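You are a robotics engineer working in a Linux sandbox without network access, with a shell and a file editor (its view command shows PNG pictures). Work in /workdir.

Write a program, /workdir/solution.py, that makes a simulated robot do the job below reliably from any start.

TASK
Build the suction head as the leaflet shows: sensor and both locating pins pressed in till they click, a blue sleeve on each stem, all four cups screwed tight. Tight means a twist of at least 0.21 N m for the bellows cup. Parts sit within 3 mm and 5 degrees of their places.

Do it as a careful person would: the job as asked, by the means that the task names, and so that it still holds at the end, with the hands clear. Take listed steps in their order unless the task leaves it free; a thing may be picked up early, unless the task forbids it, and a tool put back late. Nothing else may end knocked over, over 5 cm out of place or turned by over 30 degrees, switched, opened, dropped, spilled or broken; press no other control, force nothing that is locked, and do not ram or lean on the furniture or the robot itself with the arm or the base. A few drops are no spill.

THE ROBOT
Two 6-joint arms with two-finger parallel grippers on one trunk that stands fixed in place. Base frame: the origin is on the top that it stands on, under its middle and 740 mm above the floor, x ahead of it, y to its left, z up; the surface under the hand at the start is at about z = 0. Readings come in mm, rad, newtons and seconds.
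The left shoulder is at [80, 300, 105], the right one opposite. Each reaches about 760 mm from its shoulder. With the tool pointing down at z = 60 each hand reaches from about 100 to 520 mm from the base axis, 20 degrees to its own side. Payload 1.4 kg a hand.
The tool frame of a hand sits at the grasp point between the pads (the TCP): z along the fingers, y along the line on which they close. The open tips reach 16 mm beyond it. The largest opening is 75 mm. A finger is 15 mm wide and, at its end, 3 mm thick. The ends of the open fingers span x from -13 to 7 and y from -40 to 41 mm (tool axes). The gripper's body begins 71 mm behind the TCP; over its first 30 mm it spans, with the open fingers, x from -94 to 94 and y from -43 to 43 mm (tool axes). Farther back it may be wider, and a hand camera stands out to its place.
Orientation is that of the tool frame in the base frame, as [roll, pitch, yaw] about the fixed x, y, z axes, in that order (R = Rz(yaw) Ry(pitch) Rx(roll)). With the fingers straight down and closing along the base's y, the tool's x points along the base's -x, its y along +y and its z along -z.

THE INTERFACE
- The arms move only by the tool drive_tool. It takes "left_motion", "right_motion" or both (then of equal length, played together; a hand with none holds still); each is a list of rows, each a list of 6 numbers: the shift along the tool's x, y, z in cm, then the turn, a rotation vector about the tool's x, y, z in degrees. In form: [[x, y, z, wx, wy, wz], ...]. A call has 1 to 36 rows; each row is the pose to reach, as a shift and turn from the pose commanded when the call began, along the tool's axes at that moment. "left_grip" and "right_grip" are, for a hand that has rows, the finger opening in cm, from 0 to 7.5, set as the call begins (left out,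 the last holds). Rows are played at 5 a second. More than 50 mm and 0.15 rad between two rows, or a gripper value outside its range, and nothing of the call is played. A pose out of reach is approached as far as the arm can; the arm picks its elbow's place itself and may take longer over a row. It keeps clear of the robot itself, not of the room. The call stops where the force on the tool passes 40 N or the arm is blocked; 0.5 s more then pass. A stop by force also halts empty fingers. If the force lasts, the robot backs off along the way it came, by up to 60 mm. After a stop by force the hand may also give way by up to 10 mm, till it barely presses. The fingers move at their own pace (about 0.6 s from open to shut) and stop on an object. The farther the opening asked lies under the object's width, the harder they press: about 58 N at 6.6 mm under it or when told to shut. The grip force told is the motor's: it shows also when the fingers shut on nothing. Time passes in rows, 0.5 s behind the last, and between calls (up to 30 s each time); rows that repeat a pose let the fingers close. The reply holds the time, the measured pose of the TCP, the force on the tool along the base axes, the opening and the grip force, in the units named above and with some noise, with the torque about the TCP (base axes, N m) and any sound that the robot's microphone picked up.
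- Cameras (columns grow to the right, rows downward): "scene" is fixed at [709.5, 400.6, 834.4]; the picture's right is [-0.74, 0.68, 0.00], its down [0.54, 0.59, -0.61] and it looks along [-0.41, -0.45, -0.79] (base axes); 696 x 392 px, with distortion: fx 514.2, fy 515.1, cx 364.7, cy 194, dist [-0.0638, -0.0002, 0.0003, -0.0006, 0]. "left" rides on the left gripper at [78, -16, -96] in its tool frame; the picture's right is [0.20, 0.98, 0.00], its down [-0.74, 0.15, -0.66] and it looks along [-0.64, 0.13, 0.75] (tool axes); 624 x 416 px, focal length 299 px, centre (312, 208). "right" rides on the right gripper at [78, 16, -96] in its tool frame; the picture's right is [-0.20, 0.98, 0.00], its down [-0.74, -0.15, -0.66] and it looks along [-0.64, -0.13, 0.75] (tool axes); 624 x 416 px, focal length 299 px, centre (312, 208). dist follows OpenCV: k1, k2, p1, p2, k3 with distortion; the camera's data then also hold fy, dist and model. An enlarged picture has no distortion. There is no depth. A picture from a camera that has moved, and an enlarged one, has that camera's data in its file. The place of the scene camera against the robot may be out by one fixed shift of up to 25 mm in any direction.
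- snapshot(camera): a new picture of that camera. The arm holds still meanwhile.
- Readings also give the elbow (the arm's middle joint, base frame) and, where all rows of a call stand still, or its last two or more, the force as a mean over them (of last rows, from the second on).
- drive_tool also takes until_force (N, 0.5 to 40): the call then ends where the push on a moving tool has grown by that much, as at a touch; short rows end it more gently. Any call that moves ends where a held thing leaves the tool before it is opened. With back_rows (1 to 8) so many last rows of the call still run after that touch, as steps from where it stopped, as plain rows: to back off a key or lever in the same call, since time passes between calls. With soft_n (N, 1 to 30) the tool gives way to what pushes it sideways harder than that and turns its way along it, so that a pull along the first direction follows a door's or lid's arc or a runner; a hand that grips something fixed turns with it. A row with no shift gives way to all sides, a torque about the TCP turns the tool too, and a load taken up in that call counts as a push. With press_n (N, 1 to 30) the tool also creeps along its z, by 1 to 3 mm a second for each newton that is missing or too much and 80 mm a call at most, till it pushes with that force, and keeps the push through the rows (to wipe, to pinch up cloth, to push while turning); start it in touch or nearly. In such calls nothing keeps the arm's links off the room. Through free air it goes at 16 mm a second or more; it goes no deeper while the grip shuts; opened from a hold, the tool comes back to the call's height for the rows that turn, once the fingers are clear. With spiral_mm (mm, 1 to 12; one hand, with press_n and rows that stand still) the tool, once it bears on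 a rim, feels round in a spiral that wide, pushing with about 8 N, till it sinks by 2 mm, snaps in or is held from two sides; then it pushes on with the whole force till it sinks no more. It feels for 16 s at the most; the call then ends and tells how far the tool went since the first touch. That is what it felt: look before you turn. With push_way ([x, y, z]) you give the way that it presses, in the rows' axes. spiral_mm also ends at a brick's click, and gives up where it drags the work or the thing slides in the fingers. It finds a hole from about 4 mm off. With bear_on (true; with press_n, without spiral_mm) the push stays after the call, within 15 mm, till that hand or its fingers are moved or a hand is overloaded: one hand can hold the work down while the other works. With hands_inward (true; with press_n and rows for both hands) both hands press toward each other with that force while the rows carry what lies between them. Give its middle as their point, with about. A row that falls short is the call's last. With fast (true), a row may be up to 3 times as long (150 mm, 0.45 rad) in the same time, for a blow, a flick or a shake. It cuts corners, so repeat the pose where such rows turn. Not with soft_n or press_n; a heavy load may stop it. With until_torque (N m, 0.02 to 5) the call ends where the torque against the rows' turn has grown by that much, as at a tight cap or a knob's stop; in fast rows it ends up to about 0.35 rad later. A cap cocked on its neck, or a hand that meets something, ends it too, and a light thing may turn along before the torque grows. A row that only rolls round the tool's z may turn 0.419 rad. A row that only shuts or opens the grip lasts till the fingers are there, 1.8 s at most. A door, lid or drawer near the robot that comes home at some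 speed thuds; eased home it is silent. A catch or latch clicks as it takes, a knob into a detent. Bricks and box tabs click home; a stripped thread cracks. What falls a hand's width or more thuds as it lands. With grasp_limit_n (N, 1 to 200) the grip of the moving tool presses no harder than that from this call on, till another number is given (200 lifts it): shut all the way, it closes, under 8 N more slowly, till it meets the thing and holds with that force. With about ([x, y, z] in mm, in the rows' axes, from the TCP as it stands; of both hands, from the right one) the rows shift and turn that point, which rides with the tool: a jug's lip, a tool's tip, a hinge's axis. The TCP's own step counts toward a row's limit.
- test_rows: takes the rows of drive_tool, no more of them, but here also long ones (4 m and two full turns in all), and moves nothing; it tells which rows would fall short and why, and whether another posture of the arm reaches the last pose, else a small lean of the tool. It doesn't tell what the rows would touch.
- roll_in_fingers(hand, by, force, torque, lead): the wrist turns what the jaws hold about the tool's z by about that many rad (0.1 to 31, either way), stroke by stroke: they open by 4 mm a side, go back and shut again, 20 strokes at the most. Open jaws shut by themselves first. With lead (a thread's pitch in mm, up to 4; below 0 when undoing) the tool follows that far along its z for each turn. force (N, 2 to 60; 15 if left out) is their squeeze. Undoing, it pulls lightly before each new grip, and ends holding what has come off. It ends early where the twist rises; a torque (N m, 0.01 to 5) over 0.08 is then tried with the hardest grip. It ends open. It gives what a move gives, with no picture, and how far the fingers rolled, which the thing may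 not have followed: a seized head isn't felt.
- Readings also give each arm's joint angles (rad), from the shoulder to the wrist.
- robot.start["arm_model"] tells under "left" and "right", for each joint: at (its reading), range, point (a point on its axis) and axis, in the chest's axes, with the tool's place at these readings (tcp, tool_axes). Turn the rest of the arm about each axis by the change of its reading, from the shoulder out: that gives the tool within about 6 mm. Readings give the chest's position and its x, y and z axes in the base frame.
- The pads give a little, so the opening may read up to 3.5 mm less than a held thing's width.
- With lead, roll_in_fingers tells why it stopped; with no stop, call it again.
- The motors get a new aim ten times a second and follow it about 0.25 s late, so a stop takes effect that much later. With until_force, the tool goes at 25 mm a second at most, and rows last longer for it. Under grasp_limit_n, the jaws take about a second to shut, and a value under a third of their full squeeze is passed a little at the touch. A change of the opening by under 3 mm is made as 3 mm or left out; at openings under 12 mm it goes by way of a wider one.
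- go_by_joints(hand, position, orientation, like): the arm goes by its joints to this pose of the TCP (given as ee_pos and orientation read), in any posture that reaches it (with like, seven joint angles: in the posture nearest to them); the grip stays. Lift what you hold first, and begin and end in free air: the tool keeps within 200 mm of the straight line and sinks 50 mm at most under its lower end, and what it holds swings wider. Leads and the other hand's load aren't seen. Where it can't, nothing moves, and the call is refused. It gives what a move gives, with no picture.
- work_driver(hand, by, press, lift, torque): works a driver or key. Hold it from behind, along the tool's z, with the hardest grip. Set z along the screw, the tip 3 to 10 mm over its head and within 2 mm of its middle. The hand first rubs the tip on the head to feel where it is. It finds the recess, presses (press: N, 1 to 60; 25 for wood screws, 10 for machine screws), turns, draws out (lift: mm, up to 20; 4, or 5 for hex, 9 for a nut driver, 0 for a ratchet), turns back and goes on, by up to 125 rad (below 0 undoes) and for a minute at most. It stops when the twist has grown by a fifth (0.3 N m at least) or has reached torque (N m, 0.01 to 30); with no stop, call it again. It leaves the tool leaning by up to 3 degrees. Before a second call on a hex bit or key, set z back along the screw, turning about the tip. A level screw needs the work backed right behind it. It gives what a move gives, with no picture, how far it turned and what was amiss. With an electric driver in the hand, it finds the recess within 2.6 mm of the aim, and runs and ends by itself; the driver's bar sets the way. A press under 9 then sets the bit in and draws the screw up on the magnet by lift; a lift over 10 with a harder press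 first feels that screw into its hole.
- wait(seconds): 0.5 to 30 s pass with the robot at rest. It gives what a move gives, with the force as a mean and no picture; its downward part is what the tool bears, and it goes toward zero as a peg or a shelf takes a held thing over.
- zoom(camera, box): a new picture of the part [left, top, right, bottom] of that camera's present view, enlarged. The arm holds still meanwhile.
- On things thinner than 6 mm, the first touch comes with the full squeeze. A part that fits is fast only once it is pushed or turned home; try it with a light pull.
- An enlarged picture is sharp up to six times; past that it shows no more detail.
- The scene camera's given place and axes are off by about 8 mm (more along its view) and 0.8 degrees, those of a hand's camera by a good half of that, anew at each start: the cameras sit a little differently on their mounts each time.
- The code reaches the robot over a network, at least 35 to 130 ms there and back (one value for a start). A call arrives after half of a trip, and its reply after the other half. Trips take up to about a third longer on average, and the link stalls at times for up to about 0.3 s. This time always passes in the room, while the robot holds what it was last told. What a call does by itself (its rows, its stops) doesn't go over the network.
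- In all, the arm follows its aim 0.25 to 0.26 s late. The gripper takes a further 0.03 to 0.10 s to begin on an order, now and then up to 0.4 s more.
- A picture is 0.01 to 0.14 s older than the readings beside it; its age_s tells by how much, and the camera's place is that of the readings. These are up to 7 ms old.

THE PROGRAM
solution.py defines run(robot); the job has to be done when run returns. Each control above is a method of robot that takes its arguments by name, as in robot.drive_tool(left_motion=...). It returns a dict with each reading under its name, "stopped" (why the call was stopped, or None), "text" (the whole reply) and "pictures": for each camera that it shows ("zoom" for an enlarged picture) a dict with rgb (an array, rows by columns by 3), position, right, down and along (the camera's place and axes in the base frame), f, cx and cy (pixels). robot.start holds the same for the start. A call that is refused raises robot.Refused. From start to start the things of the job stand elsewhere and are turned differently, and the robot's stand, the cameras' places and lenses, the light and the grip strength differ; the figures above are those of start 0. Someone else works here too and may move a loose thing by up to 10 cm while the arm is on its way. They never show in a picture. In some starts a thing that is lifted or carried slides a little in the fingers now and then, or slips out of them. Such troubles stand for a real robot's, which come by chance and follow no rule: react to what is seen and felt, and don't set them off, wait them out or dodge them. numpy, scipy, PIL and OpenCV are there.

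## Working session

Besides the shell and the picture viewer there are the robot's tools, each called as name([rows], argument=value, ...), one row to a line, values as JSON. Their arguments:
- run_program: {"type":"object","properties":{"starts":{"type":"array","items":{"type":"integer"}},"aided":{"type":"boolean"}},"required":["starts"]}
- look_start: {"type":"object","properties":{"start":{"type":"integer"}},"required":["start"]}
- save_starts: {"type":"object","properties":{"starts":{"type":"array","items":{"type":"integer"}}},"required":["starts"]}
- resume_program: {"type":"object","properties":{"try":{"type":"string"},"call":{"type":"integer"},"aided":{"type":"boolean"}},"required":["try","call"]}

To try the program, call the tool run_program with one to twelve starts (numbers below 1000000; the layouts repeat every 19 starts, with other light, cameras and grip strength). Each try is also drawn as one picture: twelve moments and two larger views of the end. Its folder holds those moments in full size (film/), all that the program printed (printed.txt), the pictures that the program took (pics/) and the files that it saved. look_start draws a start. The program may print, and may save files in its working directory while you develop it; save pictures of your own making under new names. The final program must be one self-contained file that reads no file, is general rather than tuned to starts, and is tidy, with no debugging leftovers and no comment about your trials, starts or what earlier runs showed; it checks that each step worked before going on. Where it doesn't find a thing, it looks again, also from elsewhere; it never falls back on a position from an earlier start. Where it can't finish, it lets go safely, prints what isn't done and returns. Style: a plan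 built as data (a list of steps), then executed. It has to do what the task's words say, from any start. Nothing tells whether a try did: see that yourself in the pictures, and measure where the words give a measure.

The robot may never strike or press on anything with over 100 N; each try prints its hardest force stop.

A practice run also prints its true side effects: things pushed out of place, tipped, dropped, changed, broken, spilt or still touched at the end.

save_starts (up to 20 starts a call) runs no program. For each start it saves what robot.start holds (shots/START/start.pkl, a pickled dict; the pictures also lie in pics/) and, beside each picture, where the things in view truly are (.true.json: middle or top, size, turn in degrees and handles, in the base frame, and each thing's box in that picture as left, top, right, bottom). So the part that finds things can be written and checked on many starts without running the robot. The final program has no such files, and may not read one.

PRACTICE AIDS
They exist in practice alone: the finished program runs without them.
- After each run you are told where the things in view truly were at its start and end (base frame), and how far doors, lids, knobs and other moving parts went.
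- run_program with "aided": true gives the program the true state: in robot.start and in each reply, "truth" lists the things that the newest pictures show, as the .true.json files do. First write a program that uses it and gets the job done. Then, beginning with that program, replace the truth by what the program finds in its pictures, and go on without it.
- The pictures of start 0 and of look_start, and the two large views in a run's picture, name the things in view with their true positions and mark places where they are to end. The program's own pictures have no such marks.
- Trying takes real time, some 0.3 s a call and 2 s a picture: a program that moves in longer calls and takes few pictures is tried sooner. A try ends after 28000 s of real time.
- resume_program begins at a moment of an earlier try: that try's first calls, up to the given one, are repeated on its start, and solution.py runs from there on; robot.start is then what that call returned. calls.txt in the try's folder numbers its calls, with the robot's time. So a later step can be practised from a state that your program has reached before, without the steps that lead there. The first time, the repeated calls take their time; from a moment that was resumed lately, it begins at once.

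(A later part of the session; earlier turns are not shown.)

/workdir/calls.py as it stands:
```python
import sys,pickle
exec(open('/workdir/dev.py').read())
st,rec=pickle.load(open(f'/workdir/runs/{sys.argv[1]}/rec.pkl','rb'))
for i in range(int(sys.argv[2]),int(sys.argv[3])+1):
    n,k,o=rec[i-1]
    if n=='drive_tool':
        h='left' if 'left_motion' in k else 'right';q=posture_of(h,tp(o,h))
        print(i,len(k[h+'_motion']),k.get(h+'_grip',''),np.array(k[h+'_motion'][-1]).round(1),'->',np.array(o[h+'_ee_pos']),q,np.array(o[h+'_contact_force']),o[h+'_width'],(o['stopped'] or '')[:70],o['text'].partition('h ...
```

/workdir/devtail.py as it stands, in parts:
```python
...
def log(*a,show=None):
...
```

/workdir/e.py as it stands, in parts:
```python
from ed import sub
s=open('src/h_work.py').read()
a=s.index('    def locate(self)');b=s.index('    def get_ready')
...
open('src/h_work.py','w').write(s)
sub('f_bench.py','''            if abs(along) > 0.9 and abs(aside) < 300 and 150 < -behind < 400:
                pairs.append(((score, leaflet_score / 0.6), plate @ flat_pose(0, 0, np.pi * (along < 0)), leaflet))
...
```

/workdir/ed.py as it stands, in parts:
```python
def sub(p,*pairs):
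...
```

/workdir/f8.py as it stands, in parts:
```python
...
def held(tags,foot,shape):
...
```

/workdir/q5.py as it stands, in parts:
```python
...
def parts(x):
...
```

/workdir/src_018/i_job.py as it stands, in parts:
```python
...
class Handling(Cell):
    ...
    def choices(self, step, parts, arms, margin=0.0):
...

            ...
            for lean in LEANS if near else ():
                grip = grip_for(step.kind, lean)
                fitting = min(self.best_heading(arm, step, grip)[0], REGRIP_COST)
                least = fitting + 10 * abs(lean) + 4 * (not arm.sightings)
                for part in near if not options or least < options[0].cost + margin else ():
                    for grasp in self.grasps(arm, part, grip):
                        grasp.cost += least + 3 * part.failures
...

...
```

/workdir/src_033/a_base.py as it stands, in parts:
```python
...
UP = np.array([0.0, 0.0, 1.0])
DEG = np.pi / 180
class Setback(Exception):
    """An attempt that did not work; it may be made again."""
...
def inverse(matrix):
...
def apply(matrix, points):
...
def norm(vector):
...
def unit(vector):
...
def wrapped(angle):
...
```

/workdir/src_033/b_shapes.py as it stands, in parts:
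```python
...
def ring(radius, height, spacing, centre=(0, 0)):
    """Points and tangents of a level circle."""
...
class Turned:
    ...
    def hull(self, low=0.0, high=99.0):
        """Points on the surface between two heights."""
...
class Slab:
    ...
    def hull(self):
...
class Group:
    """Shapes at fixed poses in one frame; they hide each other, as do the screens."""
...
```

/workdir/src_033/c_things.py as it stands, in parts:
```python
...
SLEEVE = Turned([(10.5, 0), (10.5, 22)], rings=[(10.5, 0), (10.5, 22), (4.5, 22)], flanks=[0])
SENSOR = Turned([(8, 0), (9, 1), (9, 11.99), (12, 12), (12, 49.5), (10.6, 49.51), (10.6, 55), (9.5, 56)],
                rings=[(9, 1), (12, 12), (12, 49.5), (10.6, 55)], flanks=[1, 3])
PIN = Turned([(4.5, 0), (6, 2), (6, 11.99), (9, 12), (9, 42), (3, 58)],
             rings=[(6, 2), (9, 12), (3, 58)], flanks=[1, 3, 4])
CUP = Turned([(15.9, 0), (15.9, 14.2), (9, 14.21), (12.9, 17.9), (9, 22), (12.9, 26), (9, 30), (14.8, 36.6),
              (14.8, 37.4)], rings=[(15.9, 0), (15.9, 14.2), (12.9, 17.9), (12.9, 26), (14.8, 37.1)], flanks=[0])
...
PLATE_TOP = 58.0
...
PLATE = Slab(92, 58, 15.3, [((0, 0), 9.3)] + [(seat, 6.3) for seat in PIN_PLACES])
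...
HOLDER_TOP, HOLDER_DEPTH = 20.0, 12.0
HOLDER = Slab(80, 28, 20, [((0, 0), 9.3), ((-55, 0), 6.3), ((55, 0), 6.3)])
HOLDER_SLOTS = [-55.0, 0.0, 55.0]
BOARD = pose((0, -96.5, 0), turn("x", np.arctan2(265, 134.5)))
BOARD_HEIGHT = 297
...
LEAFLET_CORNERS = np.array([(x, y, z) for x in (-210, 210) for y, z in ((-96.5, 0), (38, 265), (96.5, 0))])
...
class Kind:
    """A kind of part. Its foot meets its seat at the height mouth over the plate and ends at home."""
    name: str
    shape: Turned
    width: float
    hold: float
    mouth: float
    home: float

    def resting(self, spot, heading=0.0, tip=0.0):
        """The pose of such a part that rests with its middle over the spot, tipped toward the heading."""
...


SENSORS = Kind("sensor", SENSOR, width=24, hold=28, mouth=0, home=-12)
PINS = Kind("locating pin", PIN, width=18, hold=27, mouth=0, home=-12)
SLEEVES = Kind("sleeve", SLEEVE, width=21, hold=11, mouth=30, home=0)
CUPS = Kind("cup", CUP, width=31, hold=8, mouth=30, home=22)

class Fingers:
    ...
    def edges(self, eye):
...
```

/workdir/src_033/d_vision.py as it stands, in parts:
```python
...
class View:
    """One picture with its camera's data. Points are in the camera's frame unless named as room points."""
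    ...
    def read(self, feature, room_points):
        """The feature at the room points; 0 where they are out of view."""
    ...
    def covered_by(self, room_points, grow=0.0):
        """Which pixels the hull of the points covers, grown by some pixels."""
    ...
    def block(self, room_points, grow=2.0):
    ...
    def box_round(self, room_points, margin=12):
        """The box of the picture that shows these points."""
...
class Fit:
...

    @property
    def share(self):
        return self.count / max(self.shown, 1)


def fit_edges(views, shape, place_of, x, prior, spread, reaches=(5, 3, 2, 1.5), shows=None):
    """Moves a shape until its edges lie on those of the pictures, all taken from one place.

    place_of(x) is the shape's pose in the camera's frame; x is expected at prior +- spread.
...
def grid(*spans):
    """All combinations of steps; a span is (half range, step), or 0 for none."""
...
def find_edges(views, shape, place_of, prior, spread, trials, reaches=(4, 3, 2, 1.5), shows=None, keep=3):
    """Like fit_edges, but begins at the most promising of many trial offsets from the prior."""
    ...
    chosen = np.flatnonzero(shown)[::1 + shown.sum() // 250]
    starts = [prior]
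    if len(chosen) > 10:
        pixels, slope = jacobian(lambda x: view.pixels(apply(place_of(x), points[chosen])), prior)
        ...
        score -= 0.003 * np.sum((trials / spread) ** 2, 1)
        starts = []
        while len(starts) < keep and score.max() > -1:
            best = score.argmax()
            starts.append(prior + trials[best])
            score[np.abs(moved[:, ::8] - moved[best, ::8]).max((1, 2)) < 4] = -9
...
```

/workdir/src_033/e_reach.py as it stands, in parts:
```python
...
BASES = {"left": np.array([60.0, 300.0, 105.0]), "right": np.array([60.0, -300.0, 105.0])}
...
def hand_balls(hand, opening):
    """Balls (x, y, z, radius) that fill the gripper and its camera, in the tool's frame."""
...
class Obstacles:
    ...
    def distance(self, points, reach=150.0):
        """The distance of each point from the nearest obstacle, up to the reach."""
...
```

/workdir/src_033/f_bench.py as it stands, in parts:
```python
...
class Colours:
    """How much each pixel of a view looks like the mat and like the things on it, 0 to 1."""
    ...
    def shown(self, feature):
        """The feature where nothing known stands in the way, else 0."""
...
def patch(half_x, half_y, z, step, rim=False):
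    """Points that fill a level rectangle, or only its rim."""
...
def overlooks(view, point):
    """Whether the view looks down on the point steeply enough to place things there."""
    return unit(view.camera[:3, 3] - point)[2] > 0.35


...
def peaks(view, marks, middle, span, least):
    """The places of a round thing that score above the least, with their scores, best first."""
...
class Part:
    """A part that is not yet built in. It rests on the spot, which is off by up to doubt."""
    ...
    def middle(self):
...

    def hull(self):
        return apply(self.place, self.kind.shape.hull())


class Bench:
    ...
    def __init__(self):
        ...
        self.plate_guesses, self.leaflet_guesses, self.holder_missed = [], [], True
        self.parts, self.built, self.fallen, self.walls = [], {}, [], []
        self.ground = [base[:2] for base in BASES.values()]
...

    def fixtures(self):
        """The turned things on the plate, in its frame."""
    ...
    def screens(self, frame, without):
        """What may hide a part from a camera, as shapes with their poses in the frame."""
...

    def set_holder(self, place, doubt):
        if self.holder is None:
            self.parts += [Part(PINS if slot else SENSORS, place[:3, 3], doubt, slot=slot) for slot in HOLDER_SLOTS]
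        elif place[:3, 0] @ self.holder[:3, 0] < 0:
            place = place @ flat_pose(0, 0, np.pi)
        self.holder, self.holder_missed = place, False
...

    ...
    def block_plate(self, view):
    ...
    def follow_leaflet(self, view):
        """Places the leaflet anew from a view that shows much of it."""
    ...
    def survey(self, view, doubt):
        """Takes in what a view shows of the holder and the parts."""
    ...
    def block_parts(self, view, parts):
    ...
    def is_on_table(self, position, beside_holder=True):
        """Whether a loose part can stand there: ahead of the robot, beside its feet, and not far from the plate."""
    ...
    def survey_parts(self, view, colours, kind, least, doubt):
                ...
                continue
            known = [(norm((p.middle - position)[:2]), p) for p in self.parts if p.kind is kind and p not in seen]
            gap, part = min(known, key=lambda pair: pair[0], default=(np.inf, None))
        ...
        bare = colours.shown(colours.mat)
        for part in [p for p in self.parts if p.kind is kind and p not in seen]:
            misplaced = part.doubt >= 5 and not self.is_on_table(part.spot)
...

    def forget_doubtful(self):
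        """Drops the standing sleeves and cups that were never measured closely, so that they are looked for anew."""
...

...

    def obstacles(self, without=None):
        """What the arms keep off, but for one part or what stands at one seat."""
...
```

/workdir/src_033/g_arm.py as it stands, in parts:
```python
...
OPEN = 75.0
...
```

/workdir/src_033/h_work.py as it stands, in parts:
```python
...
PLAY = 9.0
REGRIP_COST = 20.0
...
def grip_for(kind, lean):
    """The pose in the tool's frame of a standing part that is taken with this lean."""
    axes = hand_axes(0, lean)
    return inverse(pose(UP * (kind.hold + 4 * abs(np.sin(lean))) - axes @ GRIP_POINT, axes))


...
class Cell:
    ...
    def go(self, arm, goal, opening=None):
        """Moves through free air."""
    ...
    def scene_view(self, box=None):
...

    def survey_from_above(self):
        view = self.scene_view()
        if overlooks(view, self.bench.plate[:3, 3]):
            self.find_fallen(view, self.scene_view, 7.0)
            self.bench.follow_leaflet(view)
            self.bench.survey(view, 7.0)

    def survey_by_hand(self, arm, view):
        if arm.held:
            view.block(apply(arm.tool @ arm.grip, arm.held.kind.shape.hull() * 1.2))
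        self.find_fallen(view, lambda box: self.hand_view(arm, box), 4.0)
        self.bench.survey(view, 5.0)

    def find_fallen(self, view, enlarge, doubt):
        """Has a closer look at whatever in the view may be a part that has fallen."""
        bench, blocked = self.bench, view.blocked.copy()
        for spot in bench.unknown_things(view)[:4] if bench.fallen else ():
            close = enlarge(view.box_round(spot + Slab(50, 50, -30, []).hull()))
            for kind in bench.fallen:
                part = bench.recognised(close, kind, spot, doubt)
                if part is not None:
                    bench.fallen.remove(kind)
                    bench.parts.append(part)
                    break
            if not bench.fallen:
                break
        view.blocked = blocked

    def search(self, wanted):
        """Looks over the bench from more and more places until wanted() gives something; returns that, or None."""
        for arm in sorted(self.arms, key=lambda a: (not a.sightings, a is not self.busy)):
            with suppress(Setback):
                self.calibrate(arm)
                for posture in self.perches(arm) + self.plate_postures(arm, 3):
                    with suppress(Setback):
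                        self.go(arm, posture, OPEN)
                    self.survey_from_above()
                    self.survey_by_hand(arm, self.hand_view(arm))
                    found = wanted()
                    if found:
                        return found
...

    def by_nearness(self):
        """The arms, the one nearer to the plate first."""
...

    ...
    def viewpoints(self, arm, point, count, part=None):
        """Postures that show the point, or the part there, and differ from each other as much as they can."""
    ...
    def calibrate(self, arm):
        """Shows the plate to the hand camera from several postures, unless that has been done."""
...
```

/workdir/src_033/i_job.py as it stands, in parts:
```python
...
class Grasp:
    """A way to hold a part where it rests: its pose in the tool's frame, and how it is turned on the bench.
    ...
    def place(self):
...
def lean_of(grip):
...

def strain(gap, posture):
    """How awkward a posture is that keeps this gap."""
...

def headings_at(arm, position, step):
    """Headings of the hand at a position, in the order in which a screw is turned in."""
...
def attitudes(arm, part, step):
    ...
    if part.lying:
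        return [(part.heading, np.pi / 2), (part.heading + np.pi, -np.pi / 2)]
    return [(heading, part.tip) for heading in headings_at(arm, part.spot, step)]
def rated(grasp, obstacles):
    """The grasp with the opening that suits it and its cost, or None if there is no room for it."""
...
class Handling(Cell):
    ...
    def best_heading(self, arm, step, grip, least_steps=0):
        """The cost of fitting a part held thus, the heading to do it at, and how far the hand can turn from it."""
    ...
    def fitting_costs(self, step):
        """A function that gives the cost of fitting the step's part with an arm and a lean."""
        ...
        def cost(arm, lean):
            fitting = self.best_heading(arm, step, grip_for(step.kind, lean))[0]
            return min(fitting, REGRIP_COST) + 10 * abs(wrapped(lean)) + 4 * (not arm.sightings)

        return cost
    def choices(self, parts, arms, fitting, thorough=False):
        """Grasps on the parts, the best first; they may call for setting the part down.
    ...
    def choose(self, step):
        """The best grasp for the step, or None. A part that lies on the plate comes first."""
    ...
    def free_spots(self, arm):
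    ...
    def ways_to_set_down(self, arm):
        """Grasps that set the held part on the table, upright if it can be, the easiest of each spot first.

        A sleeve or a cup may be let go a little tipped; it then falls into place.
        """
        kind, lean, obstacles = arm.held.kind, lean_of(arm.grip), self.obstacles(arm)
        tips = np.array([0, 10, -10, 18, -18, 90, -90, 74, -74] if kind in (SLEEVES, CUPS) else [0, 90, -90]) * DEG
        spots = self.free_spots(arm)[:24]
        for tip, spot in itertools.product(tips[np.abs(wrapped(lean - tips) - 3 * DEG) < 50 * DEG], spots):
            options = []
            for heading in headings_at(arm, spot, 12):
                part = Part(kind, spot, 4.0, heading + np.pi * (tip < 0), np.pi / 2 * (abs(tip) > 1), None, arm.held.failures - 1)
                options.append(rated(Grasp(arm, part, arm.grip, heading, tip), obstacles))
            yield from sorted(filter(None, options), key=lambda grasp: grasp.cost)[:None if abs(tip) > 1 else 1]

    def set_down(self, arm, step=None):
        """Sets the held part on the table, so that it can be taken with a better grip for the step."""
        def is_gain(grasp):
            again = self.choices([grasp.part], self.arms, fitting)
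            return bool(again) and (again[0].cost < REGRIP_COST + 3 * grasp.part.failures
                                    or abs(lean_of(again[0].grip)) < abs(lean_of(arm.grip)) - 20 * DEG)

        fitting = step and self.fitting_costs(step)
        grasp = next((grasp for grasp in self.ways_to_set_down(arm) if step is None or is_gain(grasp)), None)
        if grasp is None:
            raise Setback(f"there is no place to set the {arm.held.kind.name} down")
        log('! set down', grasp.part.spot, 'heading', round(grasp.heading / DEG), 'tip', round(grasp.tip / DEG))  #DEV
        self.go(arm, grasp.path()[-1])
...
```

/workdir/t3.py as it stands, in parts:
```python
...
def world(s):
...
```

```bash
cd /workdir && grep -nE -B2 -A3 "left the tool" runs/019_start13/log.txt | cut -c1-200; python calls.py 033_start308 320 322 | cut -c1-250;  python calls.py 033_start271 610 612 | cut -c1-250; grep -h "! slid" runs/02[014]_*/log.txt runs/033_*/log.txt | wc -l; for r in runs/02[014]_* runs/033_*; do echo -n "$(grep -c '! slid' $r/log.txt) "; done; echo; grep -vE "leaflet|  plate " runs/033_start271/log.txt | grep -nE "cup|set down|recog" | tail -22 | cut -c1-170
```

```text
90-[135]   down [ 0.88 -0.98  1.02] [-0.3  0.4  0.4]
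91-[136]   closed 19.60 [0.  0.2 2.6]
92:[138] SETBACK sleeve (-68, -36) the right arm stopped: stopped in row 8 (right hand): the held thing left the tool; the commanded pose is now the measured one
93-[139] lost 0.00 [ 88.71 -47.23  43.5 ] : snap: thud
94-[145] ! recognised sleeve [ 498. -495.   -0.] [(0.81, 77, 16, 90), (0.79, 75, 16, 90), (0.74, 84, 196, 90), (0.74, 84, 196, 90)] #45
95-[147] sleeve right [ 505. -327.    0.] lean 0 tip 0 slant 0 heading -76 cost 1.96
320 3 0.0 [0. 0. 0. 0. 0. 0.] -> [220.6   5.2  21.9] [-1.19  0.27  1.93  0.88 -0.03 -1.47] [ 0.5  0.8 -0.3] 19.2  
321 11  [-0.1  0.8 -8.9 -1.5 -0.   0.4] -> [222.    4.9  65.1] [-1.18  0.22  1.82  1.04 -0.03 -1.47] [ 0.3  1.4 -0.9] 0.0 stopped in row 6 (left hand): the held thing left the tool; the comman 
322 2  [ 0.2 -0.4 -0.   1.   0.4 -0.1] -> [220.7   9.1  64.4] [-1.18  0.22  1.82  1.06 -0.03 -1.47] [ 0.5 -0.3 -0.1] 0.0  
610 3 0.0 [0. 0. 0. 0. 0. 0.] -> [313.    5.   24.4] [ 0.85  0.54  1.52  1.03 -0.18 -1.2 ] [-0.8 -0.5  2.7] 29.4  
611 13  [-1.9 -0.2 -8.1 -0.3 -0.1 -0.3] -> [313.9   3.4  87.1] [ 0.85  0.5   1.33  1.26 -0.18 -1.2 ] [-0.1  0.3 -2.2] 0.0 stopped in row 9 (right hand): the held thing left the tool; the comma 
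612 2  [-0.   0.   0.  -0.1 -0.   0. ] -> [313.8   3.7  86.9] [ 0.85  0.5   1.33  1.26 -0.18 -1.2 ] [-0.3 -0.1  0. ] 0.0  
49
1 1 0 1 1 0 1 1 2 2 0 0 1 0 3 2 0 2 3 0 2 0 1 0 0 0 1 2 0 2 2 1 0 1 1 0 1 2 2 0 1 1 1 2 0 5 0 0 
243:[530]   part cup [ 47.67 -81.84   1.12] 0.00 [ 0.31  0.04  0.72 -0.  ] 0.74 299 #146
272:[598] checked cup 0.08
273:[599] cup right [304.   2.   0.] lean 10 tip 0 slant 0 heading -21 cost 5.55
274:[602]   part cup [304.09   2.43   0.  ] 0.00 [ 1.91  1.22  0.67 -0.  ] 0.64 267 #157
275:[608]   part cup [306.     3.65   0.67] 0.00 [ 1.65 -1.16  0.76 -0.  ] 0.62 264 #158
279:[611] SETBACK cup (68, 36) the right arm stopped: stopped in row 9 (right hand): the held thing left the tool; the commanded pose is now the measured one
281:[618] recognised cup [311.  39.  -0.] [(0.52, 111, 80, 90), (0.52, 103, 257, 90), (0.5, 107, 80, 90), (0.45, 96, 308, 90)] #159
282:[620] cup left [311.  39.  -0.] lean -62 tip -90 slant 0 heading 260 cost 36.43
283:[634]   part cup [311.24  38.62  -0.45] 1.57 [ 6.19  2.17 -0.4  -0.03] 0.74 310 #166
284:[640]   part cup [317.43  40.78  -0.4 ] 1.57 [-1.04 -0.21 -0.62  0.  ] 0.68 284 #167
286:[644]   part cup [316.39  40.58  -0.62] 1.57 [-0.41 -1.2  -0.77 -0.  ] 0.70 294 #168
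290:[647] SETBACK cup (68, 36) there is no place to set the cup down
292:[649] SETBACK cup (68, 36) there is no place to set the cup down
294:[651] ! set down [186.73  32.03   0.  ] heading -65 tip -90
297:[661] cup left [187.  32.   0.] lean -47 tip -90 slant 0 heading 295 cost 29.21
298:[664]   part cup [186.73  32.03   0.  ] 1.57 [-0.29  2.68 -0.38  0.  ] 0.81 290 #170
299:[670]   part cup [186.44  34.71  -0.38] 1.57 [-1.12  0.03 -0.27 -0.  ] 0.73 263 #171
303:[673] ! set down [186.73  32.03   0.  ] heading -5 tip -18
306:[683] cup right [187.  32.   0.] lean 10 tip 0 slant 0 heading 69 cost 5.36
307:[688]   part cup [186.73  32.03   0.  ] 0.00 [ 5.57 -4.69  1.04 -0.  ] 0.76 313 #173
308:[694]   part cup [192.3   27.35   1.04] 0.00 [ 0.04 -0.08  0.92 -0.  ] 0.73 309 #174
339:[768] checked cup 0.32
```

```bash
cd /workdir && cat t3.py; cat dev.py | head -30; cat u1.py; cat ed.py; cat maps.py | head -30
```

```text
from dev import *
from maps import things
import time,types
def world(s):
    d=pickle.load(open(f'shots/{s}/start.pkl','rb'));J=Job(types.SimpleNamespace(start=d));B=J.bench
    v=View(d['pictures']['scene']);J.block_robot(v,J.arms,5);B.find_plate(v);T={(t['name'],tuple(np.round(np.array(t['centre'])/8))):t for t in things(s)+things(s+19)}.values();B.doubt=0
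    for t in T:
        k={'spacer sleeve':SLEEVES,'bellows cup':CUPS}.get(t['name'])
        if k and all(norm(p.spot[:2]-t['centre'][:2])>15 for p in B.parts):B.parts.append(Part(k,np.r_[t['centre'][:2],0.],5))
    pins=[np.array(t['centre']) for t in T if t['name']=='locating pin'];sen=[np.array(t['centre']) for t in T if t['name']=='part sensor'][0]
    B.set_holder(flat_pose(*sen[:2],bearing(pins[0]-sen),20),1)
    e=[t for t in T if t['name']=='leaflet']
    if e: sh=np.r_[np.array(e[0]['centre'][:2])-B.leaflet[:2,3],0];B.leaflet=shifted(B.leaflet,sh);B.plate=shifted(B.plate,sh*.8)
    B.set_walls(np.vstack([a.balls() for a in J.arms]));J.homes={a:J.find_home(a) for a in J.arms}
    for a in J.arms:a.read=J.homes[a]
    main=min(J.arms,key=lambda a:norm(B.plate[:3,3]-BASES[a.hand]));main.sightings=[1]
    return J,B,main
if __name__=='__main__':
  for s in [int(a) for a in sys.argv[1:]] or range(19):
    J,B,main=world(s);o=[];t0=time.time()
    for st in PLAN[1:]:
        g=J.choose(st)
        if not g:o.append('NONE' if any(p.kind is st.kind for p in B.parts) else '-')
        else:
            c,h,sp=J.best_heading(g.arm,st,g.grip);g.arm.sightings=[1]
            o.append(f"{g.arm.hand[0]}{lean_of(g.grip)/DEG:.0f}"+(f's{g.slant}' if g.slant else '')+f":{g.cost:.0f}/{c:.0f}"+(f'({sp/DEG:.0f})' if sp else ''));B.parts.remove(g.part)
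        B.built[st.key]=st.kind.home
    print(s,' '.join(o),f'{time.time()-t0:.0f}s',flush=True)
import glob,pickle,json,sys
for f in sorted(glob.glob('/workdir/src/*.py')): exec(compile(open(f).read(),f,'exec'),globals())
from mont import mont
DUMP={}
def log(*a,show=None): pass
np.set_printoptions(precision=2, suppress=True, linewidth=200)
def load(run): return {e['tag']:e for e in pickle.load(open(f'/workdir/runs/{run}/log.pkl','rb'))}
def overlay(view,items,sc=2,gamma=.7,crop=None):
    im=cv2.resize((255*(view.rgb/255.)**gamma).astype(np.uint8),None,fx=sc,fy=sc,interpolation=cv2.INTER_CUBIC);allp=[]
    for shape,place in items:
        P,T=shape.edges(inverse(place)[:3,3]);px,n,ok=view.outline(place,P,T);allp.append(px[ok])
        for u,k in zip((px+.5)*sc-.5,ok):
            if abs(u).max()<5000: cv2.circle(im,(int(u[0]*16),int(u[1]*16)),10,(0,255,0) if k else (255,0,0),-1,cv2.LINE_AA,4)
    if crop:
        a=np.vstack(allp);c=((a.min(0)+a.max(0))/2*sc).astype(int) if len(a) else np.array([0,0]);im=cv2.getRectSubPix(im,(crop,crop),(float(c[0]),float(c[1])))
    return im
def tp(r,h): return pose(r[h+'_ee_pos'],Rotation.from_euler('xyz',r[h+'_orientation']).as_matrix())
def block(v,M,w):
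    for hl in Fingers(w).hulls(): v.block(apply(v.camera@inverse(M),hl),2*v.f/299)
def dimfit(items,D,make,free,iters=4,sc=.7):
    # items: dicts views, place_of, x, prior, spread, shows ; make(D)->shape ; finite differences need equal point counts, so use curve distance
    from scipy.spatial import cKDTree
    D=np.array(D,float);free=list(free)
    for it in range(iters):
        H=np.zeros((len(free),)*2);g=np.zeros(len(free));shares=[]
        for I in items:
            mk=I.get('make',make)
            f=fit_edges(I['views'],mk(D),I['place_of'],I['x'],I['prior'],I['spread'],(4,3,2) if it<2 else (2.5,2),I.get('shows'));I['x']=f.x;I['fit']=f;shares.append(f.share)
            eye=inverse(f.place)[:3,3];P,T=mk(D).edges(eye)
            if I.get('shows'): k=I['shows'](apply(f.place,P));P,T=P[k],T[k]
from dev import *
import maps,os
def mk(s):
    class R:
        start=pickle.load(open(f'shots/{s}/start.pkl','rb'))
        def snapshot(s,camera): return s.start
    return Job(R())
if __name__=='__main__':
  for s in sys.argv[1:] or sorted(os.listdir('shots'),key=int):
    j=mk(s);v=j.scene_view();c=Colours(v);b=j.bench
    place,score=best_placing(v,c.plate_marks(),(300,0),450,9,np.arange(0,180,6)*DEG)
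    ok=b.find_plate(v,c)
    ls=score_at(v,c.leaflet_marks(),b.leaflet)
    T=[t for t in maps.things(s) if t['name']=='leaflet']
    e=(b.leaflet[:2,3]-T[0]['centre'][:2], wrapped(bearing(b.leaflet[:,0])-T[0]['yaw']*DEG)/DEG) if T else None
    print(s,int(s)%19,ok,round(score,2),round(float(ls),2),b.plate[:2,3].round(),round(bearing(b.plate[:,0])/DEG),e and (e[0].round(),round(e[1])))
def sub(p,*pairs):
    p='/workdir/src/'+p;s=open(p).read()
    for a,b in zip(pairs[::2],pairs[1::2]):
        assert s.count(a)==1,(p,s.count(a),a)
        s=s.replace(a,b)
    open(p,'w').write(s)
import pickle,json,numpy as np,cv2
def things(s):
    out={}
    for c in ('scene','left','right'):
        for x in json.load(open(f'shots/{s}/pics/000_{c}.true.json'))['things']:
            out[(x['name'],tuple(x['centre']))]=x
    return list(out.values())
def back(p,uv,z):
    K=np.array([[p['f'],0,p['cx']],[0,p.get('fy',p['f']),p['cy']],[0,0,1]])
    n=cv2.undistortPoints(np.array(uv,float).reshape(-1,1,2),K,np.array(p.get('dist',np.zeros(5)),float)).reshape(-1,2)
    d=n[:,:1]*p['right']+n[:,1:]*p['down']+p['along']
    return p['position']+d*((z-p['position'][2])/d[:,2:])
if __name__=='__main__':
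  ims=[]
  for s in range(19):
    d=pickle.load(open(f'shots/{s}/start.pkl','rb'))
    im=np.full((400,400,3),255,np.uint8)
    sc=0.3
    P=lambda x,y:(int(200-y*sc),int(330-x*sc))
    for sy in (300,-300):
        cv2.circle(im,P(60,sy),12,(0,0,0),-1); cv2.circle(im,P(60,sy),int(500*sc),(200,200,200),1)
    cv2.circle(im,P(0,0),10,(90,90,90),-1)
    for x in things(s):
        c=x['centre'];n=x['name']
        if n in('leaflet','pin holder'):
            a=np.radians(x['yaw']);R=np.array([[np.cos(a),-np.sin(a)],[np.sin(a),np.cos(a)]])
            pts=[P(*(c[:2]+R@np.array([i*x['size'][0]/2,j*x['size'][1]/2]))) for i,j in((1,1),(1,-1),(-1,-1),(-1,1))]
            cv2.polylines(im,[np.array(pts)],True,(0,128,0),1)
        else:
            col={'spacer sleeve':(255,0,0),'bellows cup':(0,0,0),'locating pin':(128,128,128),'part sensor':(0,100,255)}[n]
```

```bash
cd /workdir && cat > p3.py <<'EOF'
from ed import sub
# ---- vision: the prior is always among the starts
sub('c_things.py',
'''    """A kind of part. Its foot meets its seat at the height mouth over the plate and ends at home."""
    name: str
    shape: Turned
    width: float
    hold: float
    mouth: float
    home: float
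''','''    """A kind of part. It is held at the height hold, or up to spare higher by a hand that leans.

    Its foot meets its seat at the height mouth over the plate and ends at home.
    """
    name: str
    count: int
    shape: Turned
    width: float
    hold: float
    spare: float
    mouth: float
    home: float
''',
'''SENSORS = Kind("sensor", SENSOR, width=24, hold=28, mouth=0, home=-12)
PINS = Kind("locating pin", PIN, width=18, hold=27, mouth=0, home=-12)
SLEEVES = Kind("sleeve", SLEEVE, width=21, hold=11, mouth=30, home=0)
CUPS = Kind("cup", CUP, width=31, hold=8, mouth=30, home=22)''',
'''SENSORS = Kind("sensor", 1, SENSOR, width=24, hold=28, spare=14, mouth=0, home=-12)
PINS = Kind("locating pin", 2, PIN, width=18, hold=27, spare=11, mouth=0, home=-12)
SLEEVES = Kind("sleeve", 4, SLEEVE, width=21, hold=11, spare=4, mouth=30, home=0)
CUPS = Kind("cup", 4, CUP, width=31, hold=8, spare=4, mouth=30, home=22)''')
sub('h_work.py','kind.hold + 4 * abs','kind.hold + kind.spare * abs')
sub('i_job.py',
'''def strain(gap''','''def tips_to_stand(kind, grip):
    """The angles by which a part held thus may be tipped when it is let go to stand on the table.

    A sleeve or a cup that is let go a little tipped falls into place.
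    """
    balls, tips = hand_balls("left", kind.width + PLAY), [0, 10, -10, 18, -18] if kind in (SLEEVES, CUPS) else [0]
    heights = [apply(kind.resting(np.zeros(3), 0, tip * DEG) @ inverse(grip), balls[:, :3])[:, 2] for tip in tips]
    return [tip * DEG for tip, height in zip(tips, heights) if (height - balls[:, 3]).min() > 1.5]


def strain(gap''',
'''[(part.heading, np.pi / 2), (part.heading + np.pi, -np.pi / 2)]''','''[(part.heading, part.tip), (part.heading + np.pi, -part.tip)]''',
'''            fitting = self.best_heading(arm, step, grip_for(step.kind, lean))[0]
            return min(fitting, REGRIP_COST) + 10 * abs(wrapped(lean)) + 4 * (not arm.sightings)
''','''            grip = grip_for(step.kind, lean)
            regrips = 1 if tips_to_stand(step.kind, grip) else 2
            fitting = min(self.best_heading(arm, step, grip)[0], regrips * REGRIP_COST)
            return fitting + 10 * abs(wrapped(lean)) + 4 * (not arm.sightings)
''',
'''        """Grasps that set the held part on the table, upright if it can be, the easiest of each spot first.

        A sleeve or a cup may be let go a little tipped; it then falls into place.
        """
        kind, lean, obstacles = arm.held.kind, lean_of(arm.grip), self.obstacles(arm)
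        tips = np.array([0, 10, -10, 18, -18, 90, -90, 74, -74] if kind in (SLEEVES, CUPS) else [0, 90, -90]) * DEG
        spots = self.free_spots(arm)[:24]
        for tip, spot in itertools.product(tips[np.abs(wrapped(lean - tips) - 3 * DEG) < 50 * DEG], spots):
            options = []
            for heading in headings_at(arm, spot, 12):
                part = Part(kind, spot, 4.0, heading + np.pi * (tip < 0), np.pi / 2 * (abs(tip) > 1), None, arm.held.failures - 1)
                options.append(rated(Grasp(arm, part, arm.grip, heading, tip), obstacles))
            yield from sorted(filter(None, options), key=lambda grasp: grasp.cost)[:None if abs(tip) > 1 else 1]

    def set_down(self, arm, step=None):
        """Sets the held part on the table, so that it can be taken with a better grip for the step."""
        def is_gain(grasp):
            again = self.choices([grasp.part], self.arms, fitting)
            return bool(again) and (again[0].cost < REGRIP_COST + 3 * grasp.part.failures
                                    or abs(lean_of(again[0].grip)) < abs(lean_of(arm.grip)) - 20 * DEG)

        fitting = step and self.fitting_costs(step)
        grasp = next((grasp for grasp in self.ways_to_set_down(arm) if step is None or is_gain(grasp)), None)
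        if grasp is None:
            raise Setback(f"there is no place to set the {arm.held.kind.name} down")
''','''        """Gives grasps that set the held part on the table, upright if it can be, the easiest of each spot first."""
        kind, lean, obstacles = arm.held.kind, lean_of(arm.grip), self.obstacles(arm)
        flat = [np.sign(lean) * tip * DEG for tip in (90, 74) if abs(lean) > 40 * DEG]
        for tip, spot in itertools.product(tips_to_stand(kind, arm.grip) + flat, self.free_spots(arm)[:24]):
            options, lying = [], tip in flat
            for heading in headings_at(arm, spot, 12):
                part = Part(kind, spot, 4.0, heading + np.pi * (tip < 0), lying * np.pi / 2, barred=arm.held.barred)
                options.append(rated(Grasp(arm, part, arm.grip, heading, tip), obstacles))
            yield from sorted(filter(None, options), key=lambda grasp: grasp.cost)[:None if lying else 1]

    def way_to_set_down(self, arm, step):
        """The first way after which the part can be taken with a better grip for the step, or else the best."""
        fitting, ways = self.fitting_costs(step), []
        wanted = max(fitting(arm, lean_of(arm.grip)) - 8, REGRIP_COST)
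        for grasp in itertools.islice(self.ways_to_set_down(arm), 150):
            again = self.choices([grasp.part], self.arms, fitting)
            ways.append((again[0].cost if again else np.inf, grasp))
            if ways[-1][0] < wanted:
                break
        if not ways:
            raise Setback(f"there is no place to set the {step.kind.name} down")
        return min(ways, key=lambda way: way[0])[1]

    def set_down(self, arm, step):
        """Sets the held part on the table, so that it can be taken anew for the step."""
        grasp = self.way_to_set_down(arm, step)
''')
EOF
python p3.py && cat > t8.py <<'EOF'
from t3 import *
names={'s':SENSORS,'p':PINS,'v':SLEEVES,'c':CUPS};kind=names[sys.argv[1]];rng=np.random.default_rng(int(sys.argv[2]));res=[]
for s in [int(a) for a in sys.argv[3:]] or range(19):
  for rep in range(2):
    J,B,main=world(s);steps=[st for st in PLAN[1:] if st.kind is kind];st=steps[rng.integers(len(steps))]
    for e in PLAN[1:PLAN.index(st)]:
        B.built[e.key]=e.kind.home;c=[p for p in B.parts if p.kind is e.kind]
        if c:B.ground.append(c[0].spot[:2]);B.parts.remove(c[0])
    c=[p for p in B.parts if p.kind is kind]
    if not c: continue
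    src=c[rng.integers(len(c))];B.parts.remove(src);B.ground.append(src.spot[:2]);O=B.obstacles()
    while True:
        part=Part(kind,np.r_[src.spot[:2]+rng.normal(size=2)*45,0],1,rng.uniform(0,6.28),np.pi/2)
        if O.distance(part.hull()).min()>0:break
    B.parts=[p for p in B.parts if p.kind is not kind]+[part];o=[];t0=time.time();ok=False
    for k in range(4):
        g=J.choose(st)
        if not g:o.append('NONE');break
        a=g.arm;a.sightings=[1];c=J.best_heading(a,st,g.grip)[0];o.append(f"{a.hand[0]}{lean_of(g.grip)/DEG:.0f}:{g.cost:.0f}/{c:.0f}")
        if c<np.inf:ok=True;break
        B.parts.remove(g.part);a.held,a.grip=g.part,g.grip
        try:w=J.way_to_set_down(a,st)
        except Setback:o.append('NOPLACE');break
        a.held=None;B.parts.append(w.part);o.append(f'down{w.tip/DEG:.0f}')
    res.append(ok);print(s,part.spot[:2].round(),round(part.heading/DEG),' '.join(o),f'{time.time()-t0:.0f}s',flush=True)
print(np.mean(res))
EOF
(timeout 550 python t8.py s 0 > o1.txt 2>&1 &) ; timeout 550 python t8.py p 1 > o2.txt 2>&1; sleep 5; paste -d'|' o1.txt o2.txt | cut -c1-200
```

```text
0 [ 102. -155.] 263 l118:73/inf down90 r-54:51/inf down-90 l76:19/1 5s|0 [ 300. -141.] 298 NONE 1s
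0 [226. -98.] 10 NONE 2s|0 [ 200. -251.] 261 NONE 1s
1 [ 462. -446.] 233 r-54:52/inf down-90 l64:17/1 2s|1 [ 412. -268.] 224 r-80:56/inf down-90 r-47:12/3 2s
1 [ 468. -473.] 116 r-70:54/inf down-90 l64:17/1 2s|1 [ 381. -331.] 69 NONE 1s
2 [ 591. -241.] 141 NONE 0s|2 [ 497. -367.] 23 r100:59/inf down90 r76:17/1 2s
2 [ 611. -217.] 283 NONE 0s|2 [ 511. -199.] 143 NONE 1s
3 [ 284. -164.] 19 r90:61/inf down90 r76:16/1 3s|3 [353. -62.] 71 l-70:54/inf down-90 l-42:30/inf down0 l0:2/1 5s
3 [ 154. -109.] 334 r-80:60/inf down-90 r-42:16/2 4s|3 [ 319. -126.] 211 r-80:63/inf down-90 r-42:12/1 2s
4 [428. -89.] 358 NONE 1s|4 [ 499. -192.] 131 l-42:15/4 1s
4 [ 492. -163.] 283 r-42:16/2 1s|4 [ 489. -263.] 73 r76:20/1 1s
5 [ 555. -384.] 84 NONE 0s|5 [ 561. -412.] 141 r-47:11/1 0s
5 [ 619. -272.] 348 r126:64/inf down90 l64:18/1 2s|5 [ 553. -236.] 188 NONE 1s
6 [ 513. -288.] 104 r-54:54/inf down-90 r-42:12/2 2s|6 [ 447. -152.] 140 NONE 1s
6 [ 453. -186.] 52 r100:77/inf down90 r76:16/1 2s|6 [ 472. -120.] 264 r-70:61/inf down-90 r-62:15/3 2s
7 [ 595. -225.] 66 r126:67/inf down90 r76:18/1 3s|7 [ 437. -208.] 282 NONE 1s
7 [ 567. -353.] 51 NONE 0s|7 [ 428. -141.] 194 r-80:58/inf down-90 l64:18/1 3s
8 [ 492. -313.] 353 NONE 0s|8 [415. -96.] 234 r-70:60/inf down-90 r-62:15/3 2s
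8 [ 485. -298.] 346 NONE 0s|8 [ 418. -150.] 155 NONE 1s
9 [ 486. -319.] 32 r118:64/inf down90 r76:16/1 2s|9 [ 448. -254.] 139 NONE 1s
9 [ 550. -194.] 170 r-70:54/inf down-90 r-42:13/2 3s|9 [ 524. -366.] 42 r110:62/inf down90 r76:19/4 2s
10 [ 676. -262.] 179 NONE 0s|10 [ 487. -277.] 291 r76:18/1 1s
10 [ 599. -214.] 183 NONE 1s|10 [ 573. -212.] 144 r-62:59/inf down-90 l64:19/1 2s
11 [ 474. -339.] 347 r110:61/inf down90 l64:18/1 2s|11 [ 484. -314.] 1 NONE 0s
11 [ 488. -426.] 293 r90:61/inf down90 r-42:12/2 2s|11 [ 636. -325.] 17 r126:64/inf down90 l64:18/1 2s
12 [ 514. -534.] 329 r110:60/inf down90 l-42:34/inf down0 r0:1/1 3s|12 [ 399. -579.] 102 NONE 0s
12 [ 439. -403.] 281 r-90:58/inf down-90 l76:19/1 2s|12 [ 523. -465.] 290 NONE 0s
13 [ 603. -354.] 146 r-42:16/2 0s|13 [ 532. -244.] 77 r126:65/inf down90 r76:18/1 2s
13 [ 615. -370.] 295 NONE 0s|13 [ 581. -346.] 179 r-47:11/1 0s
14 [ 468. -278.] 181 r-80:58/inf down-90 l64:18/1 2s|14 [ 612. -202.] 158 r-54:20/2 0s
14 [ 533. -282.] 171 NONE 1s|14 [ 535. -282.] 340 NONE 0s
15 [ 542. -302.] 205 r-42:12/2 0s|15 [ 480. -164.] 90 r-80:59/inf down-90 l64:18/1 2s
15 [ 503. -295.] 340 r100:62/inf down90 l-42:17/3 2s|15 [ 470. -181.] 146 r-70:60/inf down-90 l64:18/1 2s
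16 [ 611. -278.] 324 NONE 0s|16 [ 500. -270.] 150 NONE 1s
16 [ 545. -421.] 301 r110:60/inf down90 r64:14/1 1s|16 [ 502. -343.] 330 NONE 1s
17 [ 435. -455.] 354 r118:63/inf down90 r76:18/1 2s|17 [ 551. -380.] 60 r-104:61/inf down-90 l76:21/2 2s
17 [ 361. -530.] 61 r76:16/1 0s|17 [ 598. -400.] 333 r118:62/inf down90 r76:18/1 2s
18 [416. 174.] 187 NONE 1s|18 [422. 214.] 95 l-54:54/inf down-90 l-42:30/inf down0 l0:1/1 4s
18 [378.  72.] 82 NONE 1s|18 [436. 177.] 191 NONE 1s
0.6052631578947368|0.5789473684210527
```

```bash
cd /workdir && cat > p4.py <<'EOF'
from ed import sub
import re
def cut(p,a,b,new):
    p='/workdir/src/'+p;s=open(p).read();i=s.index(a);j=s.index(b,i);assert s.count(a)==1,(a,s.count(a));open(p,'w').write(s[:i]+new+s[j:])
sub('d_vision.py',
'''    starts = [prior]
    if len(chosen) > 10:''','''    starts = [prior] if len(chosen) <= 10 or keep > 1 else []
    if len(chosen) > 10:''',
'''        starts = []
        while len(starts) < keep and score.max() > -1:
            best = score.argmax()
''','''        for _ in range(keep):
            best = score.argmax()
''') if False else None
sub('f_bench.py',
'''    return unit(view.camera[:3, 3] - point)[2] > 0.35''','''    return unit(view.camera[:3, 3] - point)[..., 2] > 0.35''',
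'''    def hull(self):
        return apply(self.place, self.kind.shape.hull())
''','''    @property
    def level(self):
        """The height of what it rests on."""
        return min((0.0, HOLDER_TOP, PLATE_TOP), key=lambda level: abs(level - self.spot[2]))

    def hull(self):
        return apply(self.place, self.kind.shape.hull())
''',
'''self.parts, self.built, self.fallen, self.walls = [], {}, [], []''','''self.parts, self.built, self.walls = [], {}, []''',
'''    def set_holder(self, place, doubt):
        if self.holder is None:
            self.parts += [Part(PINS if slot else SENSORS, place[:3, 3], doubt, slot=slot) for slot in HOLDER_SLOTS]
        elif place[:3, 0] @ self.holder[:3, 0] < 0:
''','''    def parts_of(self, kind):
        return [part for part in self.parts if part.kind is kind]

    def lacks(self, kind):
        """Whether fewer parts of this kind are known than the job takes."""
        return len(self.parts_of(kind)) + sum(built is kind for built, _ in self.built) < kind.count

    def restock(self, kind):
        """Takes each of the holder's slots for this kind to have a part in it."""
        for slot in set(HOLDER_SLOTS.get(kind, ())) - {part.slot for part in self.parts}:
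            self.parts.append(Part(kind, apply(self.holder, (slot, 0, -HOLDER_DEPTH)), 4.0, slot=slot))

    def set_holder(self, place, doubt):
        if self.holder is None:
            self.holder = place
            for kind in HOLDER_SLOTS:
                self.restock(kind)
        if place[:3, 0] @ self.holder[:3, 0] < 0:
''',
'''known = [(norm((p.middle - position)[:2]), p) for p in self.parts if p.kind is kind and p not in seen]''',
'''known = [(norm((p.middle - position)[:2]), p) for p in self.parts_of(kind) if p not in seen]''',
'''[p for p in self.parts if p.kind is kind and p not in seen]:''','''[p for p in self.parts_of(kind) if p not in seen]:''')
sub('c_things.py','HOLDER_SLOTS = [-55.0, 0.0, 55.0]\n','',
'mouth=30, home=22)\n','mouth=30, home=22)\nHOLDER_SLOTS = {SENSORS: [0], PINS: [-55, 55]}\n')
cut('f_bench.py','    def forget_doubtful','    def obstacles','''    def table_spots(self):
        """A grid of places where a loose part can be."""
        return np.array([spot for spot in apply(self.plate, patch(480, 320, -PLATE_TOP, 40)) if self.is_on_table(spot)])

    def unknown_things(self, view):
        """Spots on the table, the holder and the plate where the view shows something not known to be there."""
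        def add(odd, middle, span, least, has_room):
            inner, outer = np.vstack([ring(r, middle[2] + 9, 4)[0] for r in (3, 7)]), ring(42, middle[2] + 9, 10)[0]
            spots = [spot + UP * middle[2] for spot, _ in peaks(view, [(odd, inner, 1), (odd, outer, -1.5)], middle, span, least)]
            found.extend(spot for spot in spots if has_room(spot) and overlooks(view, spot))

        def add_top(slab, place, colour):
            add(colours.shown(1 - colour) * view.covered_by(apply(place, slab.corners * 0.97)), place[:3, 3], 120, 0.3,
                lambda spot: (np.abs(apply(inverse(place), spot)[:2]) < slab.half).all())

        colours, blocked, found = Colours(view), view.blocked.copy(), []
        self.block_parts(view, self.parts)
        for shape, place in self.fixtures():
            view.block(apply(self.plate @ place, shape.hull() * (1.25, 1.25, 1.03)))
        add_top(PLATE, self.plate, colours.orange)
        self.block_plate(view)
        view.block(apply(self.leaflet, LEAFLET_CORNERS * (1.02, 1.04, 1.02)))
        if not self.holder_missed:
            add_top(HOLDER, self.holder, colours.pale)
            view.block(apply(self.holder, HOLDER.hull() * 1.05))
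        add(colours.shown(1 - colours.mat), self.plate[:3, 3] * (1, 1, 0), 540, 0.4, self.is_on_table)
        view.blocked = blocked
        return found

    def recognised(self, view, kind, spot, without=()):
        """The part of this kind that the view shows resting near the spot in whatever way, or None."""
        def tried(heading, tip):
            def place_of(x):
                return inverse(view.camera) @ kind.resting(spot + x[:3], heading + x[3], tip)

            shape = Group([(kind.shape, np.eye(4))], self.screens(kind.resting(spot, heading, tip), without))
            turning = 0.11 if np.sin(tip) > 0.5 else 1e-4
            fit = find_edges([view], shape, place_of, np.zeros(4), np.array([25, 25, 1, turning]),
                             grid((24, 1), (24, 1), 0, (turning, 0.1)), (6, 4, 3, 2), keep=1)
            share = fit.count / max(fit.shown, 0.8 * len(kind.shape.edges(inverse(fit.place)[:3, 3])[0]))
            tried.log.append((share, fit.count, heading + fit.x[3], tip, shape, fit))  #DEV
            return share, Part(kind, spot + fit.x[:3], 4.0, heading + fit.x[3], tip)

        tried.log = []  #DEV
        ways = [(0.0, 0.0)] + [(0.0, np.pi)] * (kind is CUPS) + [(k * np.pi / 10, np.pi / 2) for k in range(20)]
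        share, part = max((tried(*way) for way in ways), key=lambda pair: pair[0])
        tried.log.sort(key=lambda e: -e[0]); log('recognised', kind.name, spot.round(), part.spot.round(), [(round(float(e[0]), 2), e[1], round(e[2] / DEG), round(e[3] / DEG)) for e in tried.log[:3]], show=([view], *tried.log[0][4:]))  #DEV
        return part if share > 0.45 else None

''')
cut('h_work.py','    def survey_from_above','    def by_nearness','''    def survey_from_above(self):
        if self.scene_overlooks():
            view = self.scene_view()
            self.bench.follow_leaflet(view)
            self.bench.survey(view, 7.0)

    def scene_overlooks(self):
        return overlooks(View(self.robot.start["pictures"]["scene"]), self.bench.plate[:3, 3])

    def survey_by_hand(self, arm, view):
        if arm.held:
            view.block(apply(arm.tool @ arm.grip, arm.held.kind.shape.hull() * 1.2))
        self.bench.survey(view, 5.0)

    def by_use(self):
        """The arms, the one that is at work first."""
        return sorted(self.arms, key=lambda arm: (not arm.sightings, arm is not self.busy))

    def views_all_over(self, near):
        """Gives ever new views of the table, most of them round a point, each with the camera that took it."""
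        spots = self.bench.table_spots() + 10 * UP
        worth = 1 / (1 + (norm(spots - near) / 100) ** 2)
        for arm in self.by_use():
            untried = norm(spots - BASES[arm.hand]) < 760
            cameras = [(functools.partial(self.hand_view, arm), 0.85), (self.scene_view, 0.15)]
            with suppress(Setback):
                self.calibrate(arm)
                while (worth * untried).max() > 0.01:
                    spot = spots[np.argmax(worth * untried)]
                    untried &= norm(spots - spot) > 45
                    for posture in self.viewpoints(arm, spot, 1, self.obstacles(arm)):
                        with suppress(Setback):
                            self.go(arm, posture, OPEN)
                        log(' lookout', arm.hand, spot, (worth * untried).max())  #DEV
                        for camera, gain in cameras[:1 + self.scene_overlooks()]:
                            view = camera()
                            yield view, camera
                            worth *= 1 - gain * view.read(view.blocked == 0, spots) * overlooks(view, spots)

    def find_another(self, kind, near):
        """Searches the bench for one more part of this kind, resting in whatever way; tells whether there is one."""
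        def is_stale(spot):
            return sum(norm((spot - other)[:2]) < 20 for other in tried) >= 3

        bench, known, tried = self.bench, list(self.bench.parts), []
        for view, camera in self.views_all_over(near):
            spots = [spot for spot in bench.unknown_things(view) if not is_stale(spot)]
            for spot in sorted(spots, key=lambda spot: norm(spot - near))[:3]:
                tried.append(spot)
                part = bench.recognised(camera(view.box_round(spot + SURROUNDINGS)), kind, spot)
                if part is not None:
                    bench.parts.append(part)
                    tried.pop()
                    break
            bench.survey(view, 7.0)
            if not bench.holder_missed:
                bench.restock(kind)
            for part in sorted(set(bench.parts_of(kind)) - set(known), key=lambda part: norm(part.spot - near)):
                if not is_stale(part.spot) and self.confirm(part):
                    known.append(part)
                    break
                tried += [part.spot] * 3
            bench.parts = [part for part in bench.parts if part in known or part.kind is not kind]
            if known and known[-1] is part:
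                return True
        return False

''')
EOF
echo draft
```

```text
draft
```

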